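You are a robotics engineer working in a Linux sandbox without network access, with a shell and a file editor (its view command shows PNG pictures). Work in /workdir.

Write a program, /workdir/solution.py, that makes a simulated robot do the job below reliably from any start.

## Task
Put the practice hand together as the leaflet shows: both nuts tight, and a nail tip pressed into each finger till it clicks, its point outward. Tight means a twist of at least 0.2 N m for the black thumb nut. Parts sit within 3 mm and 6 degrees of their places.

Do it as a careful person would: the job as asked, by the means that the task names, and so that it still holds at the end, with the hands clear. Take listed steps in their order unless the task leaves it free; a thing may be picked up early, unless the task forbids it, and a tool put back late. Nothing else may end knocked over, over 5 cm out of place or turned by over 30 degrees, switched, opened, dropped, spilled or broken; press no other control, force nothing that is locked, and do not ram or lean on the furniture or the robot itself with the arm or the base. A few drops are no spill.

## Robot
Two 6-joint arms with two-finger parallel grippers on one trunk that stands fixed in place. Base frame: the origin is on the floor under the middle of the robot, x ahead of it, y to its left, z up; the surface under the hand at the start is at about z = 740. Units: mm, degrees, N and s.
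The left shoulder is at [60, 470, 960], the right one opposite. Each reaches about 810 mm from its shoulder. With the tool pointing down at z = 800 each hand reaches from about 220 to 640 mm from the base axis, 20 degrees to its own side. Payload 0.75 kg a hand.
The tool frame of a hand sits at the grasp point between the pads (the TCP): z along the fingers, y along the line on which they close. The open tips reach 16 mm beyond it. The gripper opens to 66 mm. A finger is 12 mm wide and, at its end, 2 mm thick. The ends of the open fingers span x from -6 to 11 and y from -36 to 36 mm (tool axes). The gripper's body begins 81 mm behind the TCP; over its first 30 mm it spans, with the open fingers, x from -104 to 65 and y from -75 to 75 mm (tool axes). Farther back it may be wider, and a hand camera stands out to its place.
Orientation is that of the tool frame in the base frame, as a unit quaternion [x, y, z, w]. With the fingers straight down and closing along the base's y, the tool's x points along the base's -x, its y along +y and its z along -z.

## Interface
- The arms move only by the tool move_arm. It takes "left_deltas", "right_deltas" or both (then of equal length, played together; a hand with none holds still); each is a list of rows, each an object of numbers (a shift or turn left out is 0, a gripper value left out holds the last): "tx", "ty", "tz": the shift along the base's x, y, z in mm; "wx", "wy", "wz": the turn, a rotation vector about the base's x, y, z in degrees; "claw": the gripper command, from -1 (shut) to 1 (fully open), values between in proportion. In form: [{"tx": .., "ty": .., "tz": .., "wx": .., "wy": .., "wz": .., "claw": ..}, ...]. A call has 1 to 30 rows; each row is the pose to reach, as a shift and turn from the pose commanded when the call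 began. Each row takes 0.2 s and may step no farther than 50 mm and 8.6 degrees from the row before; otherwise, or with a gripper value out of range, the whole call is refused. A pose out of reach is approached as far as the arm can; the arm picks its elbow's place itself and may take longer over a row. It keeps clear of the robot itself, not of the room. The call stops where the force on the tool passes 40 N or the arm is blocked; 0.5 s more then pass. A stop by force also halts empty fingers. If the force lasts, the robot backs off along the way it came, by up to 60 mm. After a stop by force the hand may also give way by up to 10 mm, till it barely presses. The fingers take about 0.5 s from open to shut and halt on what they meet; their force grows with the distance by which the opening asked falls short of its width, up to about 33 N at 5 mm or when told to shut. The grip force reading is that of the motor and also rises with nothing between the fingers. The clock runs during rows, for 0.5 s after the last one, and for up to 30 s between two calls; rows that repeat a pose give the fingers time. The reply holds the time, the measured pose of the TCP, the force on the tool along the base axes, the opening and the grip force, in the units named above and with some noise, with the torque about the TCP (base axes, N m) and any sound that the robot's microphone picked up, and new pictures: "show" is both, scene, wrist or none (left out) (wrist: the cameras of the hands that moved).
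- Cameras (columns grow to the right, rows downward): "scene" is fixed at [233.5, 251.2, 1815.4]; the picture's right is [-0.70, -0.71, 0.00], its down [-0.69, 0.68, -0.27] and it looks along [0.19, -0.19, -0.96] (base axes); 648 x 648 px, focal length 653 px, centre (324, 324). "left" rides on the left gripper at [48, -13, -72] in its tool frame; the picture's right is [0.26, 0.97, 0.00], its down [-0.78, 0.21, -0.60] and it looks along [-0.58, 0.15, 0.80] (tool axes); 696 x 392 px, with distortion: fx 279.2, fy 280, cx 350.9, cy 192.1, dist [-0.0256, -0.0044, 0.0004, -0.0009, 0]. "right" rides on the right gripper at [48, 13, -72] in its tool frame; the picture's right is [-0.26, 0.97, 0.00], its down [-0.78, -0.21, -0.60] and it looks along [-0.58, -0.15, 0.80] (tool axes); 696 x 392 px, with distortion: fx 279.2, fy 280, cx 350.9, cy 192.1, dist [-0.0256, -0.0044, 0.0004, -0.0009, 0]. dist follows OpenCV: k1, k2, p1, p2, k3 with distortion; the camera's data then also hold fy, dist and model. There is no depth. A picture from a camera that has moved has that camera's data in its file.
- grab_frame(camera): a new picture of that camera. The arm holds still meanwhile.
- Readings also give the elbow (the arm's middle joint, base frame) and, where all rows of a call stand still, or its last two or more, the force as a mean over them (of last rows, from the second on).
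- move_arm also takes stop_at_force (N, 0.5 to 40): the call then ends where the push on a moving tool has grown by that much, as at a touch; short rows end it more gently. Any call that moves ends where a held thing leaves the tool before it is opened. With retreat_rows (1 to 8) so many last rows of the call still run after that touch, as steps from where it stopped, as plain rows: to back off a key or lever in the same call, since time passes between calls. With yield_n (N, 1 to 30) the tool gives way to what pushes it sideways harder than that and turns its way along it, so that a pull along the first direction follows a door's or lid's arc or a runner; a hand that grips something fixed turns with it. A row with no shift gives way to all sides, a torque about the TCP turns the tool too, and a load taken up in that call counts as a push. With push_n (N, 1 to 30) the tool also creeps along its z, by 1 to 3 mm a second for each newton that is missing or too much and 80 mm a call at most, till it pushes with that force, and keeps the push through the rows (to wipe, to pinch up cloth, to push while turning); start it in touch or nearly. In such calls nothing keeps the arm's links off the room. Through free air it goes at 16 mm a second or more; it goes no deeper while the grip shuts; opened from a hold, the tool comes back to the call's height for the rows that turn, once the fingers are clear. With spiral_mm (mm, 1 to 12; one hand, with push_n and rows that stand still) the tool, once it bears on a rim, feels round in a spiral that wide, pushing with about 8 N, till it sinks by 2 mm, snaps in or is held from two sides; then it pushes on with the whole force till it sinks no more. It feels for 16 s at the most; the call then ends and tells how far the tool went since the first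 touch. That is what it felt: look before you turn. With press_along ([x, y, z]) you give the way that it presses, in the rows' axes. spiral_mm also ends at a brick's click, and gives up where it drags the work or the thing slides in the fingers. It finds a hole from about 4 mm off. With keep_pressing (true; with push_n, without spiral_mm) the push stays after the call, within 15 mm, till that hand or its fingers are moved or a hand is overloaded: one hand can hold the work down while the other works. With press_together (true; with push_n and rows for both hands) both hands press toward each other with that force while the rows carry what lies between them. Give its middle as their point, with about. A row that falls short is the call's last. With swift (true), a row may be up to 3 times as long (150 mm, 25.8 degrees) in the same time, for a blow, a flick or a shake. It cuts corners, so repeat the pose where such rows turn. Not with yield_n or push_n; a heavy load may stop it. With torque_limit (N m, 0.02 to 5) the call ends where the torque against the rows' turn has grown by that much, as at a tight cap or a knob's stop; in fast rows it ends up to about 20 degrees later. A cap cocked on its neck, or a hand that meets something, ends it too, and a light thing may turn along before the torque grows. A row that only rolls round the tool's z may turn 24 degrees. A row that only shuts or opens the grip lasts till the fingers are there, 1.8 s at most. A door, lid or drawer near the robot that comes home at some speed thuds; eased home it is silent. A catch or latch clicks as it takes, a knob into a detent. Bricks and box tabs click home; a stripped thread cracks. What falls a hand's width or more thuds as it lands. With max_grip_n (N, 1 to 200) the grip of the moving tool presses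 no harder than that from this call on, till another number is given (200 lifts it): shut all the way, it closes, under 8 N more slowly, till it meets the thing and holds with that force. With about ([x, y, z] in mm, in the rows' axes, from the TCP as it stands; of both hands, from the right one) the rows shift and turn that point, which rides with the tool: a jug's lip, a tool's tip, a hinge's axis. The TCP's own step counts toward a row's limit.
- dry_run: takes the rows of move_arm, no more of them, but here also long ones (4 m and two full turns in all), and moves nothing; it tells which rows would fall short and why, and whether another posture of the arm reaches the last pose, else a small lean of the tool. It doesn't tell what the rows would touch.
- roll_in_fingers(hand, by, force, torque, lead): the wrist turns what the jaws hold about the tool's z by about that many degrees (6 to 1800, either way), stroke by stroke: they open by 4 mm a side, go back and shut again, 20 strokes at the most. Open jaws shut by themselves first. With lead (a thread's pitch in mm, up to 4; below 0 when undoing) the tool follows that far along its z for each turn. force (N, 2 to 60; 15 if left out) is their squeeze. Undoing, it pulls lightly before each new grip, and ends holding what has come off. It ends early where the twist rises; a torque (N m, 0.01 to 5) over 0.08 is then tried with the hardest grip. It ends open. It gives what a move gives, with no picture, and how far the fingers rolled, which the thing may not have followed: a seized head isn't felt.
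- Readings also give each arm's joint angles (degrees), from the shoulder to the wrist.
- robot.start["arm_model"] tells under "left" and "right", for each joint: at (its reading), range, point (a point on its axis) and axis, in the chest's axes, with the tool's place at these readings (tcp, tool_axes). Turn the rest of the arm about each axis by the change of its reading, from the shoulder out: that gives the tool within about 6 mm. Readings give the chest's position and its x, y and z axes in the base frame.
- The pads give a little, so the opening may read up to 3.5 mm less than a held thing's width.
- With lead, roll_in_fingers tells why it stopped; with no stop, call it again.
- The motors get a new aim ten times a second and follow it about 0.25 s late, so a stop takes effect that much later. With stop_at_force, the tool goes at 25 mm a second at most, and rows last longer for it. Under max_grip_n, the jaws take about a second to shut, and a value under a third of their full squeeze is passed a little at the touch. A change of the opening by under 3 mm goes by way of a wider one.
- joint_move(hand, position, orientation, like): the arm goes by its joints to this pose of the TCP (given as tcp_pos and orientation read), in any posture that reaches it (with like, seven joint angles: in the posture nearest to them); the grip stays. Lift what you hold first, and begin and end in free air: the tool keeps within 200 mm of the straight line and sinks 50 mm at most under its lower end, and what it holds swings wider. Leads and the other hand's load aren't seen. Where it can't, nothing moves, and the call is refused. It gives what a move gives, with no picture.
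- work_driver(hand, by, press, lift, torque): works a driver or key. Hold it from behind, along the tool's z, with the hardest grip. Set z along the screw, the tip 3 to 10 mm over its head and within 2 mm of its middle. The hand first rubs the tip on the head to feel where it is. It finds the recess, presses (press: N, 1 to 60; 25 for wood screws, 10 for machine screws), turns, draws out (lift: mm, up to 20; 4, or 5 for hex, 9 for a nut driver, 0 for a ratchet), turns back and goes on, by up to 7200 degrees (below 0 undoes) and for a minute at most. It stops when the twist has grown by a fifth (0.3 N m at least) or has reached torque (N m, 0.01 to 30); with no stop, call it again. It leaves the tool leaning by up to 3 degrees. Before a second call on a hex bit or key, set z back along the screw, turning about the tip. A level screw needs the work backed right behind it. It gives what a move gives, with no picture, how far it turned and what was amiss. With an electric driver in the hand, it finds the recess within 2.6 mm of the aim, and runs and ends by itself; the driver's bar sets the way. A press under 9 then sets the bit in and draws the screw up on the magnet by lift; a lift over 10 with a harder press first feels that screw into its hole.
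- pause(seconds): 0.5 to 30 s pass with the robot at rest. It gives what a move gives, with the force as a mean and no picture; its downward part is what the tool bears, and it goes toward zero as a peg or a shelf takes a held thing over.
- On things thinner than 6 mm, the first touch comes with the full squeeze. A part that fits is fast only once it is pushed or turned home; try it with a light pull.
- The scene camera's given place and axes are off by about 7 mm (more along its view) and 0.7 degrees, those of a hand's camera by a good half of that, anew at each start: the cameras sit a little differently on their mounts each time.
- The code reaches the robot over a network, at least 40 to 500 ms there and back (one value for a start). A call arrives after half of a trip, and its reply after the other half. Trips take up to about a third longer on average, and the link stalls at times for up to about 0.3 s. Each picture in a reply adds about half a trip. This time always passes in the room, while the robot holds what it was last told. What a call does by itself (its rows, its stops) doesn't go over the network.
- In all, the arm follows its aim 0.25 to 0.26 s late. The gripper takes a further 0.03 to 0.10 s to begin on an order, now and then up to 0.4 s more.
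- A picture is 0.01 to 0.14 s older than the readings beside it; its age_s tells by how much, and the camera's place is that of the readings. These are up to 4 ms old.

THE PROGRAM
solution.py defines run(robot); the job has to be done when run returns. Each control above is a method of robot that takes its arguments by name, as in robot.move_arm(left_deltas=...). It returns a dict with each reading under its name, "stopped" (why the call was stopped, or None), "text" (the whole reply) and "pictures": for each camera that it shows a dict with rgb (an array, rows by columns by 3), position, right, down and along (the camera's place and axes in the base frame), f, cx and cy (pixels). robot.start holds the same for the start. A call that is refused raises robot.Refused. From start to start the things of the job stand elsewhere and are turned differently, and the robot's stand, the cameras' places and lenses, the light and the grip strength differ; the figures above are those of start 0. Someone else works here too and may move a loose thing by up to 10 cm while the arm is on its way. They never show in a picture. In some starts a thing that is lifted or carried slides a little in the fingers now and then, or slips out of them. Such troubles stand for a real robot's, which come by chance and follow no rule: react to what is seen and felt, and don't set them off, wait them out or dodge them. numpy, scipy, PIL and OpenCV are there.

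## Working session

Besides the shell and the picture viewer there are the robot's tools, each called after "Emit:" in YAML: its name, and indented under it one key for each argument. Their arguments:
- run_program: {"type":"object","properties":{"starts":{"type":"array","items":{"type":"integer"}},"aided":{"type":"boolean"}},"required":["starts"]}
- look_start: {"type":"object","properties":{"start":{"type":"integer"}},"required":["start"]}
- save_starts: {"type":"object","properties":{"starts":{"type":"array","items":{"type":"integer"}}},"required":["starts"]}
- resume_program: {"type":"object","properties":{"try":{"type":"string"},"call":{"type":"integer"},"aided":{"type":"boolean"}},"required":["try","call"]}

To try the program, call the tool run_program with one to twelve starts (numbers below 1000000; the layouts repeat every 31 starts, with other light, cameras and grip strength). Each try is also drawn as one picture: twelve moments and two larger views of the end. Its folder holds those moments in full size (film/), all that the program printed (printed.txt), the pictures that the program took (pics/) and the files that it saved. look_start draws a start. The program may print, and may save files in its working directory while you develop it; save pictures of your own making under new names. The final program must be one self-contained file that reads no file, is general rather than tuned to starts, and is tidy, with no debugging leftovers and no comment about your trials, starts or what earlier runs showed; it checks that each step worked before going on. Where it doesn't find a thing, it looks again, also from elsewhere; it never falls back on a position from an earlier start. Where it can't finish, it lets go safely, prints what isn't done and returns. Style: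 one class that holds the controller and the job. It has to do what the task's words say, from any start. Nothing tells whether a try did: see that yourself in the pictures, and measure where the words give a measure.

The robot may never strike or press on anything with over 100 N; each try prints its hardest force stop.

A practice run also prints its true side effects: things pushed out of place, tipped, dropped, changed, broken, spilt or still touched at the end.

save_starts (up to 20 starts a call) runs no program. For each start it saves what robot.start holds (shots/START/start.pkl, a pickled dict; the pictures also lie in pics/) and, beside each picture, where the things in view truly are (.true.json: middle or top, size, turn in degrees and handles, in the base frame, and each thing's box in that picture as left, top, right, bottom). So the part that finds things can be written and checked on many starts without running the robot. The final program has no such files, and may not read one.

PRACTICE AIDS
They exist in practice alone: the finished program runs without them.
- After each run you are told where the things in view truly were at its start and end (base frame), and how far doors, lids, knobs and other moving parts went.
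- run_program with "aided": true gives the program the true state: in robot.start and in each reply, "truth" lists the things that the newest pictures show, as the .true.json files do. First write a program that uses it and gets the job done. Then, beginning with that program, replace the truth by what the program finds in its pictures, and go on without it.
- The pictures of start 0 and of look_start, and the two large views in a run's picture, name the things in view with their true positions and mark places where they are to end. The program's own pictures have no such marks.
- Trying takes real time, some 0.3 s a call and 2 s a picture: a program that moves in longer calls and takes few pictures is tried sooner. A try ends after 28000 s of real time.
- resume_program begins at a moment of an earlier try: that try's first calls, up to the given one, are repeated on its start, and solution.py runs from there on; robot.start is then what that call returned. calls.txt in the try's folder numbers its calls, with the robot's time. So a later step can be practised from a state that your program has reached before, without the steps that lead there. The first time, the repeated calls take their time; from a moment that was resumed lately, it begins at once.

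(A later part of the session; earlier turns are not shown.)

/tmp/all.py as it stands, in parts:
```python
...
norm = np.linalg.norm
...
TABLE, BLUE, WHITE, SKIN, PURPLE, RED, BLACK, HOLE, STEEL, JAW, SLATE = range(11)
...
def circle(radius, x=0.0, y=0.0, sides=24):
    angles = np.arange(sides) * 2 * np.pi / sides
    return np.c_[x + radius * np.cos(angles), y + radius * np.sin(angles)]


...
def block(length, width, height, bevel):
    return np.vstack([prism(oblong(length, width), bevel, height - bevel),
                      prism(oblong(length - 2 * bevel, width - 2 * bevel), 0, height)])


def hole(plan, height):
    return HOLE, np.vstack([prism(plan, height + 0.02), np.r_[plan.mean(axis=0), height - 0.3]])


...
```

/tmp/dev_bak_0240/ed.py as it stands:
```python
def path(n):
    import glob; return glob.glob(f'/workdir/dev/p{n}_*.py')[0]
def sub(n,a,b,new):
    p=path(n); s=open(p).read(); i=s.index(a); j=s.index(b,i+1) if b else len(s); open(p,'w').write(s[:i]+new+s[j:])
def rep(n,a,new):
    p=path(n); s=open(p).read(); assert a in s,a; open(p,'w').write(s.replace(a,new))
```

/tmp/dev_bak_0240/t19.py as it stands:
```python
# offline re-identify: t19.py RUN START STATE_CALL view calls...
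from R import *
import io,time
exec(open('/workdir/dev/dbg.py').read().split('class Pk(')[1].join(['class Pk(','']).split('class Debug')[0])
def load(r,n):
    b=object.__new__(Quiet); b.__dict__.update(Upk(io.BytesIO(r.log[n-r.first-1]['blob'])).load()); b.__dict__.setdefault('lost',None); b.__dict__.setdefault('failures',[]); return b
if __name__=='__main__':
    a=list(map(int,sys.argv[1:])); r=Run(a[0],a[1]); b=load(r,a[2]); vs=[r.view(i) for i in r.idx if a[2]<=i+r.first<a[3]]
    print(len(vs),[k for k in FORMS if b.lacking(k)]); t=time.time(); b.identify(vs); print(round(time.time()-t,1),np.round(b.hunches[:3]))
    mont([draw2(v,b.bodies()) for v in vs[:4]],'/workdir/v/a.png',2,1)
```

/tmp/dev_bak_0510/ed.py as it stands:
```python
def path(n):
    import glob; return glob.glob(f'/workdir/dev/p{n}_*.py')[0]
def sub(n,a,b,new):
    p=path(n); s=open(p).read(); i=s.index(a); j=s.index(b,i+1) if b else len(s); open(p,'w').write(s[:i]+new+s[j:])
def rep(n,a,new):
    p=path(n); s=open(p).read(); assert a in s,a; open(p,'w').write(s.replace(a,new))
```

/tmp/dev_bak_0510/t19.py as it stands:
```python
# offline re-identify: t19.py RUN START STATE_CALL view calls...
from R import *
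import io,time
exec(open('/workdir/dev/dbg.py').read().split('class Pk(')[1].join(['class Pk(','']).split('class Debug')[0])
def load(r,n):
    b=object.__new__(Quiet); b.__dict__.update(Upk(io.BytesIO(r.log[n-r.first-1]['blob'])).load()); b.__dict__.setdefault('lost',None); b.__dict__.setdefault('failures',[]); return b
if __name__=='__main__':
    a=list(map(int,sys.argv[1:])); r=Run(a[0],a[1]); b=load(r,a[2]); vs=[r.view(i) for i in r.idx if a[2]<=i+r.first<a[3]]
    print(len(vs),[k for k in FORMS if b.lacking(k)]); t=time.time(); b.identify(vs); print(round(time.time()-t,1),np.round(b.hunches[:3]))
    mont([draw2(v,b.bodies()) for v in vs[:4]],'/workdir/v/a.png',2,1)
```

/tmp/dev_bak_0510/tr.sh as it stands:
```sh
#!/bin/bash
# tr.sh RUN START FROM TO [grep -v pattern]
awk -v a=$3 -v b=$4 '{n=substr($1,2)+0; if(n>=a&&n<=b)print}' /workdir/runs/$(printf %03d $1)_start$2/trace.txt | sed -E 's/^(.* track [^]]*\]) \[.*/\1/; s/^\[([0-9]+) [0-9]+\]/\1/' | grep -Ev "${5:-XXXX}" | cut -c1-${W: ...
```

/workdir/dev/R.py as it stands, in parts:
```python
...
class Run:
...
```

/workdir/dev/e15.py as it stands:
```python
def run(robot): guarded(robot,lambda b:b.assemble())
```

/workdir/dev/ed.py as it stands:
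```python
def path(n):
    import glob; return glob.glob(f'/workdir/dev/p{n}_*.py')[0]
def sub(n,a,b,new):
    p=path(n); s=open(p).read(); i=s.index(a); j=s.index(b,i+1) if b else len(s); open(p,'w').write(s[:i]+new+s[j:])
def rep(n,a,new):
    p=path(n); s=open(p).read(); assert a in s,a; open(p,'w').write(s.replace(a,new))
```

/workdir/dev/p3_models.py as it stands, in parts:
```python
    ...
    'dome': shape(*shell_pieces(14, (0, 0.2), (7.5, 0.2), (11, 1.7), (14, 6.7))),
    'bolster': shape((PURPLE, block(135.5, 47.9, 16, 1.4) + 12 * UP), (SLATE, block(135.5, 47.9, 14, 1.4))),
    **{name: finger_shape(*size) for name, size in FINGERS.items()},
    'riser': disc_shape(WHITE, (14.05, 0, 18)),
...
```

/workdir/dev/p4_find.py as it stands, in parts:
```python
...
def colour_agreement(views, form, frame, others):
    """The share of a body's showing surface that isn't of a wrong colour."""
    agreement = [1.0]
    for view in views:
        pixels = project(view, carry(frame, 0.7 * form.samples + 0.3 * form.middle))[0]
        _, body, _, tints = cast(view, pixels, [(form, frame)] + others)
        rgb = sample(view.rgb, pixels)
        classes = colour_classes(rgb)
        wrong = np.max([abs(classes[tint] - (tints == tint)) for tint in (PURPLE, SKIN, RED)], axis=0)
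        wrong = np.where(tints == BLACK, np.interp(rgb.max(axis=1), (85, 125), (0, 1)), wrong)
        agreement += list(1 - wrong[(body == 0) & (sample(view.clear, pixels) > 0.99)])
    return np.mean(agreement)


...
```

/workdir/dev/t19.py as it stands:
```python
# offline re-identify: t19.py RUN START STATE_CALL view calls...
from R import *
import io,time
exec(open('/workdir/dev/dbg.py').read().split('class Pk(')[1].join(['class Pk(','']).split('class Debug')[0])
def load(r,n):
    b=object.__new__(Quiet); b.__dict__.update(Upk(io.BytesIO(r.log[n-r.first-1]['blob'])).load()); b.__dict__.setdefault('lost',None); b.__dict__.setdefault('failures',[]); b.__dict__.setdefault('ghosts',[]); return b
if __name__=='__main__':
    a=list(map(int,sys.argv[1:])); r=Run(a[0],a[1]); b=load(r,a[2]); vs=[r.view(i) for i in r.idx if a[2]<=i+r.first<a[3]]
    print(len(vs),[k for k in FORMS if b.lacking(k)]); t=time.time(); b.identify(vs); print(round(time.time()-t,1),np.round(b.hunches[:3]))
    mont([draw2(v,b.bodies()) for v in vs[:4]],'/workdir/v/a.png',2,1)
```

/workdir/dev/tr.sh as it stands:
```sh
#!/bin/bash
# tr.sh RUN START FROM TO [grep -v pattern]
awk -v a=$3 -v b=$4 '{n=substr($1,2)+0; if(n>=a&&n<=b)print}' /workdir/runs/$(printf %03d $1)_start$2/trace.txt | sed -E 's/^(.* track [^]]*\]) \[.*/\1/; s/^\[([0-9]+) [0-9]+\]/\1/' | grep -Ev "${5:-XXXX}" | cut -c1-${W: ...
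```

View /workdir/v/a.png

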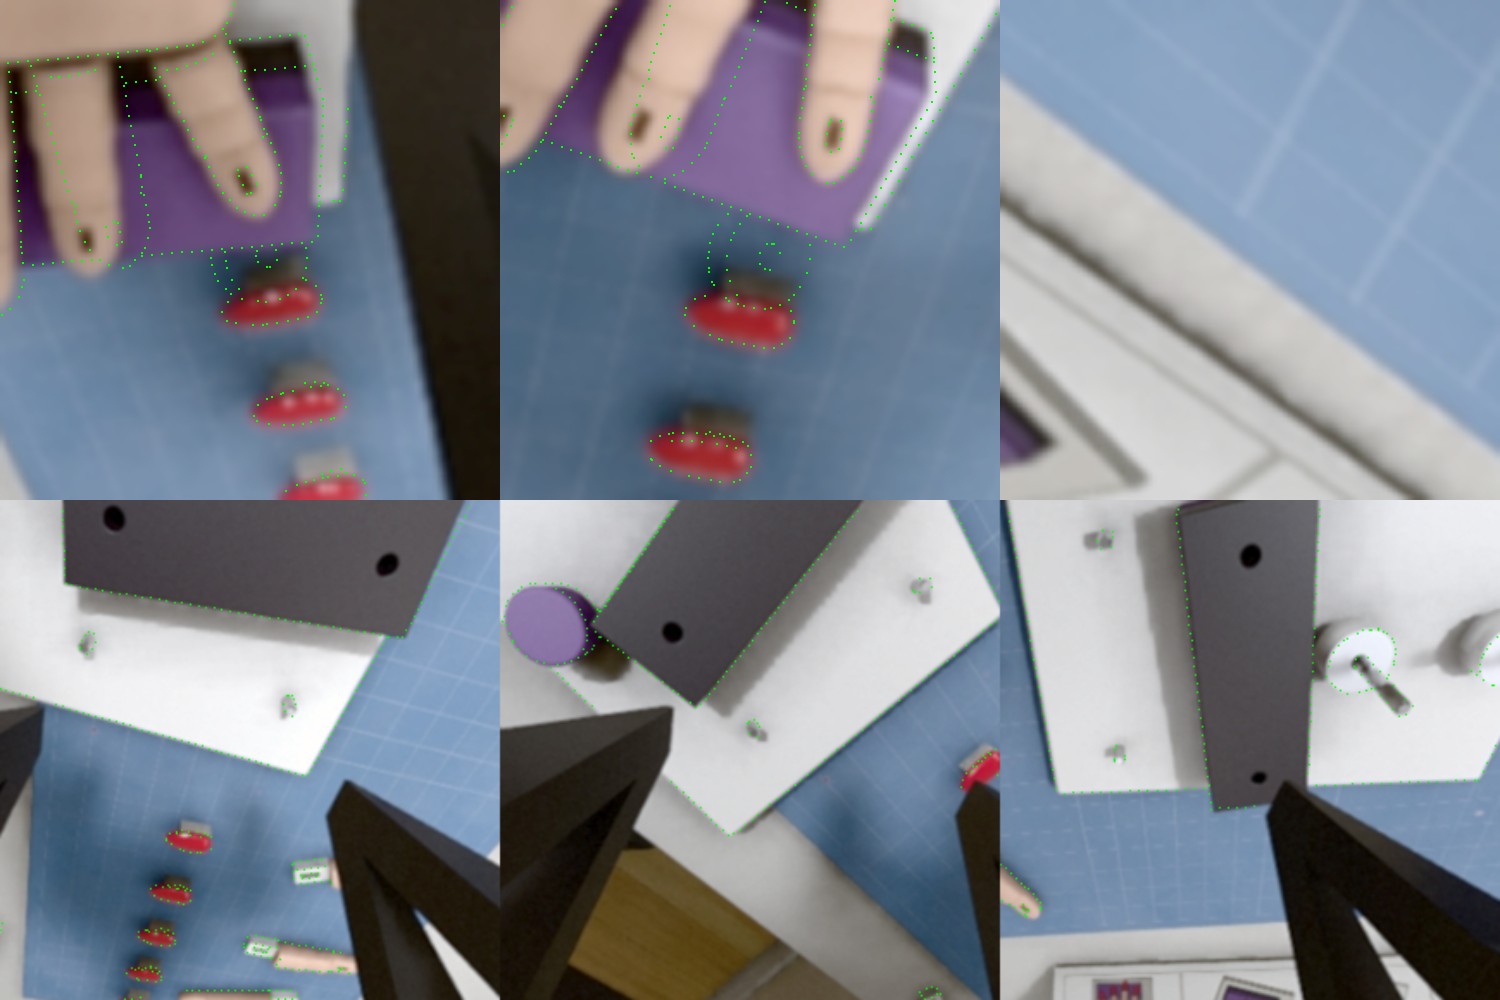

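```bash
cd /workdir/dev; python3 - <<'EOF'
from ed import *
rep(4,"np.interp(rgb.max(axis=1), (85, 125), (0, 1)), wrong)","np.interp(rgb.max(axis=1) + 45 * classes[BLUE], (85, 115), (0, 1)), wrong)")
rep(3,"""(SLATE, block(135.5, 47.9, 14, 1.4))),
""","""(SLATE, block(135.5, 47.9, 14, 1.4)),
                     *[(HOLE, -hole(circle(3.3, x, 0, 12), 0)[1]) for x in (-50, 50)]),
""")
EOF
python3 t54.py 35 'bolster|nut'; W=135 bash tr.sh 35 239 930 1900 approach | grep -E "MOVE|found|TROUBLE|closed|NOTE" | cut -c1-125 | head -70
```

```text
223:246 bolster [([419, 247, 760], 180)] -> found bolster 0.9 [395.6 240.6 774. -3.5 177.1] 0.88 5s
234:212 bolster [([386, 14, 772], 180)] -> found bolster 0.85 [370.7 7. 787.6 6.8 174.8] 0.96 10s
239:222 bolster [([358, 25, 772], 0)] -> found bolster 0.82 [350.5 13.8 757.6 15.1 0.3] 1.0 1s
239:534 nut [([554, 46, 758], 90)] -> found nut 0.83 [543.4 28.2 759.1 -26. 90.4] 0.98 4s
241:227 bolster [([380, 16, 772], 180)] -> found bolster 0.76 [374.1 40. 785.7 15. 179.1] 0.97 5s
242:196 bolster [([382, -25, 781], 22)] -> found bolster 0.96 [385.4 -23.6 767.4 167. 19.2] 1.0 13s
242:514 nut [([349, 111, 772], 120)] -> found nut 0.65 [422.8 -99.4 754. 45. 49.2] 0.63 8s
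242:766 nut [([325, 301, 764], 0), ([414, 319, 815], 0)] -> found nut 0.7 [ 3.178e+02 1.895e+02 7.575e+02 -6.000e-01 0.000e+00] 0.91 1s
243:529 nut [([320, -470, 746], 0)] -> found nut 0.9 [ 3.243e+02 -4.742e+02 7.404e+02 -1.000e+00 1.000e-01] 0.74 1s
244:219 bolster [([361, -6, 772], 0)] -> found bolster 0.9 [3.614e+02 9.000e+00 7.570e+02 1.639e+02 1.000e-01] 1.0 1s
247:250 bolster [([395, 46, 772], 180)] -> found bolster 0.85 [400.3 43.1 786.6 6.3 179.4] 1.0 5s
248:209 bolster [([447, -49, 778], 162)] -> found bolster 0.83 [ 438.3 -41.8 792. -161.6 163.9] 0.72 10s
946 MOVE nail of the ring finger 0.1 right [0.8 0. 0.5] [0. 0. 180.] [378.8 -49.9 796.5 -88.4 0.7] 
953 closed 13.0 20.2 [-0.71 0.06 -0.15 -0.28 0.05 0.28]
955 TROUBLE the nail slipped out of the jaws
964 found nail 0.94 [411.3 -169.9 752. -175.2 173.1]
964 MOVE nail of the ring finger 1.0 right [0.8 0. 0.5] [0. 0. 180.] [378.8 -49.9 796.5 -88.4 0.7] 
971 closed 13.0 20.0 [-0.92 -0.31 -0.75 -0.27 0.09 -0.39]
973 TROUBLE the nail slipped out of the jaws
982 found nail 0.9 [384.6 -216.8 752. 67.2 174.6]
982 MOVE nail of the ring finger 0.9 right [0. 0. -0.5] [124. 124. 4.] [476.5 -257.7 750.5 120. 174.6] relay
990 closed 7.2 14.7 [-0.86 -0.31 -0.35 -0.19 -0.11 -0.08]
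1004 found nail 0.93 [475.6 -259.4 752. 118.2 175.4]
1004 MOVE nail of the ring finger 1.3 right [0. 0. -0.5] [-118. -119. -26.] [351.5 -307.8 750.5 150. 173.1] relay
1011 closed 7.2 15.2 [-0.39 0.46 0.12 0.02 -0.01 0.29]
1025 found nail 0.94 [350.6 -308.2 752.1 150.4 174.5]
1025 MOVE nail of the ring finger 2.1 right [0.8 0. 2.7] [-0. -165. 2.] [501.5 -182.7 753. 120. 20.] relay
1033 closed 11.5 8.0 [-1.29 0.17 -0.67 -0.31 -0.12 -0.5]
1040 NOTE vault 99 [11.6 -0.7 3.4] 10.4 [-8.2 0.7 7.9] [173, 2, 126]
1050 found nail 0.86 [489.7 -165.5 752. -56. 175.4]
1050 MOVE nail of the ring finger 2.1 right [0.8 0. 2.7] [-177. -0. 24.] [476.5 -282.7 753. 120. 20.] relay
1058 closed 13.7 5.9 [0.08 -0.78 0.41 -0.29 0.22 -0.58]
1065 NOTE vault 102 [8.3 -0.4 1.7] 13.7 [-6.4 1. 7.6] [129, 1, 173]
1075 found nail 0.88 [467.7 -265.8 752. -57.5 176.3]
1075 MOVE nail of the ring finger 2.0 right [0.8 0. 2.7] [-175. -1. 26.] [351.5 -257.8 753. -60. 20.] relay
1083 closed 13.7 6.2 [-1.32 -2.25 0.37 -0.28 0.49 0.64]
1090 NOTE vault 102 [4.3 1. 1.9] 13.7 [-0.8 -5.1 9.9] [173, 1, 112]
1100 found nail 0.9 [361.7 -278.2 752. 122.3 174.4]
1100 MOVE nail of the ring finger 2.1 right [0.8 0. 2.7] [-177. -0. 23.] [351.5 -307.8 753. -30. 20.] relay
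1108 closed 13.7 5.5 [-0.68 0.28 0.72 -0.04 0.1 -0.18]
1115 NOTE vault 105 [5.6 -1.9 1.4] 13.7 [1.1 -6.1 7.4] [173, 1, 132]
1125 found nail 0.94 [364.1 -319.6 752. 154.7 175.1]
1125 MOVE nail of the ring finger 2.0 right [0.8 0. 2.7] [0. -163. -3.] [476.5 -207.7 753. 120. 20.] relay
1133 closed 13.3 6.2 [-1.44 -1.01 0.4 -0.26 0.44 0.12]
1140 NOTE vault 102 [9.2 -0. 2.6] 13.3 [-6.8 1.2 7.7] [132, 1, 173]
1150 found nail 0.92 [467.4 -193.5 752.1 -63.2 177.1]
1150 MOVE nail of the ring finger 2.1 right [0.8 0. 2.7] [176. -0. -27.] [476.5 -282.7 753. 150. 20.] relay
1158 closed 10.8 9.4 [-0.52 -2.29 -0.84 0.12 0.32 -0.06]
1164 NOTE vault 33 [3.4 -1.2 1.9] 10.4 [-8.7 -1.1 7.2] [126, 1, 173]
1174 found nail 0.86 [471.7 -271.9 751.9 -37.3 175.4]
1174 MOVE nail of the ring finger 2.1 right [0.8 0. 2.7] [-175. -1. 26.] [476.5 -257.7 753. -30. 20.] relay
1182 closed 13.7 5.3 [-1.01 -0.74 0.22 -0.15 0.39 0.58]
1189 NOTE vault 102 [5.5 -2.8 -0.4] 13.7 [2.5 -1.5 4.3] [144, 1, 173]
1199 found nail 0.95 [486.9 -268.8 752.1 154.4 173.8]
1199 MOVE nail of the ring finger 1.9 right [0.8 0. 2.7] [-0. -165. 3.] [351.5 -257.8 753. -30. 20.] relay
1206 closed 12.2 6.4 [-0.53 -1.21 -0.16 -0.35 0.09 -0.16]
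1212 NOTE vault 90 [4.2 -0.3 1.6] 10.8 [-0.7 -5.5 8.4] [173, 1, 127]
1222 found nail 0.95 [361.5 -261.2 752.1 157.5 175.4]
1222 MOVE nail of the ring finger 2.0 right [0.8 0. 2.7] [-0. -166. 1.] [476.5 -232.7 753. -30. 20.] relay
1231 closed 13.7 5.8 [-1.54 -0.13 0.63 -0.25 0.27 -0.64]
1238 NOTE vault 105 [9.3 -3.4 2.6] 13.3 [1.6 -2. 6.5] [130, 0, 170]
1248 found nail 0.94 [491.1 -246.6 752.1 155.9 173.6]
1248 MOVE nail of the ring finger 2.0 right [0.8 0. 2.7] [178. -0. -21.] [476.5 -232.7 753. 120. 20.] relay
1257 closed 13.7 5.6 [-0.24 -0.83 -0.06 -0.13 0.15 -0.14]
1265 NOTE vault 102 [7.9 -0.8 0.6] 13.7 [-6.8 1.4 4.8] [138, 0, 170]
1275 found nail 0.88 [466.2 -215.1 752. -56.9 176.2]
1275 MOVE nail of the ring finger 1.9 right [0.8 0. 2.7] [-178. -0. 24.] [351.5 -257.8 753. -30. 20.] relay
1283 closed 13.3 6.1 [-0.59 -0.27 0.74 -0.34 0.2 -0.47]
1290 NOTE vault 102 [6.5 -1. 0.7] 13.7 [1.1 -5.2 6.9] [170, 0, 133]
1300 found nail 0.96 [366. -269.2 752. 156.7 174.]
1300 MOVE nail of the ring finger 2.0 right [0.8 0. 2.7] [-0. -163. 3.] [476.5 -207.7 753. 90. 20.] relay
1308 closed 12.2 5.4 [-1.03 -0.95 0.57 -0.26 0.26 0.27]
1315 NOTE vault 96 [9.6 2.3 5.2] 10.8 [-0.6 2.6 8.7] [120, 0, 173]
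1325 found nail 0.8 [477.9 -187.8 752. -83.4 174.5]
1325 MOVE nail of the ring finger 2.2 right [0.8 0. 2.7] [1. -163. -7.] [476.5 -232.7 753. 90. 20.] relay
1333 closed 13.7 5.7 [-0.11 -0.01 0.83 -0.07 -0.14 -0.05]
1340 NOTE vault 102 [7.2 0.6 3.7] 13.7 [1.5 3. 6.8] [128, 0, 173]
1350 found nail 0.86 [476.3 -215.3 752. -84. 173.4]
1350 MOVE nail of the ring finger 2.0 right [0.8 0. 2.7] [-173. -1. 25.] [476.5 -257.7 753. -90. 20.] relay
1358 closed 13.7 5.8 [-0.66 -0.3 0.47 0.06 -0.14 -0.27]
1365 NOTE vault 102 [4.5 1.7 1.7] 13.7 [-7.2 -6.3 7.1] [119, 0, 173]
1375 found nail 0.91 [475.8 -277.6 752.1 96.2 174.6]
```

```bash
cd /workdir/dev; cat > t57.py <<'EOF'
from t19 import *
run,st,a,b=map(int,sys.argv[1:5]); r=Run(run,st)
for i in range(a-1,b):
    l=r.log[i-r.first]; p=np.array(l['reply']['right_tcp_pos']); T=[t for t in l['reply'].get('truth') or [] if 'nail' in t['name']]; t=min(T,key=lambda t:norm(t['centre']-p),default={})
    print(i+1,p,l['reply']['right_force'],l['reply']['right_gripper_width'],t.get('centre'),t.get('tilt'),t.get('yaw'))
EOF
python3 t57.py 35 239 1057 1069; python3 t57.py 35 239 1108 1116;  grep -h "NOTE  vault" ../runs/031*/trace.txt ../runs/032*/trace.txt | cut -c1-110; cat e19.py
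```

```text
1057 [ 486.7 -249.3  769.2] [-3.6, -1.2, 1.9] 33.8 [481.0, -244.0, 751.0] 173 28.0
1058 [ 486.9 -248.9  768.7] [-2.5, -1.2, 1.0] 13.7 [481.0, -244.0, 751.0] 174 29.0
1059 [ 486.9 -249.8  787.6] [0.0, 0.4, -3.8] 13.7 [481.0, -245.0, 770.0] 174 29.0
1060 [ 477.6 -261.2  790.9] [-5.3, -0.3, 2.5] 13.3 [466.0, -254.0, 774.0] 122 -147.0
1061 [ 477.7 -261.3  790.9] [-5.8, -1.3, 2.6] 13.3 [466.0, -254.0, 774.0] 122 -147.0
1062 [ 483.1 -259.6  776.7] [-5.0, -1.8, 2.7] 13.3 [471.0, -252.0, 760.0] 122 -147.0
1063 [ 493.1 -276.3  775.7] [-6.8, 1.1, 7.5] 13.7 [481.0, -268.0, 760.0] 123 -148.0
1064 [ 493.3 -275.9  772.9] [-6.7, 2.0, 7.4] 13.7 [481.0, -267.0, 759.0] 129 -150.0
1065 [ 493.5 -276.1  772.9] [-6.4, 1.0, 7.6] 13.7 [481.0, -268.0, 759.0] 129 -150.0
1066 [ 493.4 -276.1  773.2] [-2.4, 0.1, 1.8] 13.7 [481.0, -268.0, 759.0] 129 -150.0
1067 [ 493.6 -275.9  773.4] [-2.1, 0.1, 0.0] 33.5 [478.0, -259.0, 751.0] 173 -147.0
1068 [ 503.4 -294.   796.4] [-0.1, -0.2, -2.7] 33.5 [478.0, -259.0, 751.0] 173 -147.0
1069 [ 503.6 -294.1  797.1] [1.2, 0.2, -3.5] 65.9 [478.0, -259.0, 751.0] 173 -147.0
1108 [ 374.  -268.6  767.3] [-3.1, -1.7, 1.3] 13.7 [366.0, -263.0, 752.0] 176 33.0
1109 [ 374.1 -268.3  787.9] [-0.1, 0.4, -3.7] 13.7 [367.0, -263.0, 772.0] 176 33.0
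1110 [ 357.  -319.3  780.2] [1.0, 0.0, 2.3] 13.7 [376.0, -315.0, 775.0] 123 57.0
1111 [ 356.9 -319.4  780.1] [0.9, 1.2, 2.5] 13.7 [376.0, -315.0, 775.0] 123 57.0
1112 [ 360.  -314.7  766. ] [-1.7, -2.7, 2.3] 13.7 [379.0, -310.0, 761.0] 123 57.0
1113 [ 339.3 -305.9  763. ] [2.4, -1.4, 7.4] 13.7 [359.0, -302.0, 760.0] 125 57.0
1114 [ 339.3 -306.   760.4] [1.3, -5.0, 7.5] 13.7 [360.0, -302.0, 759.0] 131 59.0
1115 [ 339.2 -305.7  760.2] [1.1, -6.1, 7.4] 13.7 [360.0, -301.0, 759.0] 132 59.0
1116 [ 339.2 -305.6  760.3] [0.3, -0.1, 0.1] 13.7 [360.0, -301.0, 759.0] 132 59.0
def tn(self,p):
    T=self.reply.get('truth') or []
    T=T['things'] if isinstance(T,dict) else T
    ns=[t for t in T if 'nail' in t['name']]
    if not ns: return None
    t=min(ns,key=lambda t:norm(np.array(t['centre'])-p))
    return [t['centre'],t['yaw']-90,t['tilt'],t['foot_top_z']]
def rp(P): return np.array([np.degrees(np.arctan2(P[2,1],P[2,2])),np.degrees(np.arcsin(-P[2,0]))]).round()

def note(self,tag):
    self.search('nail')
    new=[t for t in self.things if t.kind=='nail' and not any(t is o for o in self.others)]
    if not new: self.say('NOTE',tag,'notfound'); return None
    t=new[0]; T=tn(self,t.pose[:3,3])
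    self.say('NOTE',tag,round(t.score,2),carry(t.pose,t.form.middle).round(),round(yaw_of(t.pose)),rp(t.pose),'T',T[2] if T and norm(T[0]-t.pose[:3,3])<35 else '?')
    return t
def go(self):
    self.persist(self.get_bearings)
    step=Record(name='nail',kind='nail',base=Record(part=self.rest),seat=inverse(self.rest.pose)@self.mat@HOLDER_PLACES[0]@pose(UP*40),entry=6)
    self.others=sorted([t for t in self.things if t.kind=='nail'],key=lambda t:t.pose[1,3]); thing=self.others.pop(); fails=0
    while self.reply['time_s']<640:
      try:
        if thing is None or fails>3:
            if thing is not None: self.others.insert(0,thing)
            else: self.things.append(Record(**vars(self.others[0]))); self.others.insert(0,self.things[-1])
            thing=self.others.pop(); fails=0
        move=self.plan(thing,step)
        if move.cost>=OUT_OF_REACH: self.say('NOTE unreachable'); fails=9; continue
        arm=move.arm
        if move.turn is None:
            self.carry_out(move); fails+=1; thing=note(self,' after'); continue
        self.move=move
        if not self.grasp(move): continue
        self.lift(move); fails=0
        s=self.track_held(self.look(arm),arm)
        self.say('NOTE  held',arm.width,round(s or 0,2),twist_between(pose(),move.grip@thing.local).round(1))
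        spots,costs=self.free_spots(thing)
        S=spots[np.argmin(costs+self.dice.random(len(costs))*1.2+strain(arm,spots@pose(UP*40,DOWN)))]
        self.travel(arm,pose(S[:3,3]+UP*self.dice.uniform(35,70),arm.tool[:3,:3]@turn(self.dice.normal(size=3)*[14,14,40])))
        arm.held=None; self.hold(arm,opening=66); self.forget(thing); self.move=None
        thing=note(self,'drop0')
      except RuntimeError as e:
        self.say('NOTE fail',e); fails+=1; arm.held=None; self.hold(arm,opening=66); self.recover()
        if any(thing is t for t in self.things): self.forget(thing)
        thing=note(self,' after')
def run(robot): guarded(robot,go)
```

```bash
cd /workdir; cd dev; wc -l p*.py dbg.py e15.py e19.py e21.py; cat mk.sh
```

```text
   109 p0_geom.py
   192 p1_arm.py
   250 p2_vision.py
   128 p3_models.py
   306 p4_find.py
   196 p5_plan.py
   462 p6_control.py
   160 p7_choose.py
   499 p8_skills.py
     8 ps.py
    61 dbg.py
     1 e15.py
    46 e19.py
    27 e21.py
  2445 total
#!/bin/bash
cd /workdir; cat dev/p[0-9]*.py dev/dbg.py "$@" > solution.py; python3 -m py_compile solution.py; date
```

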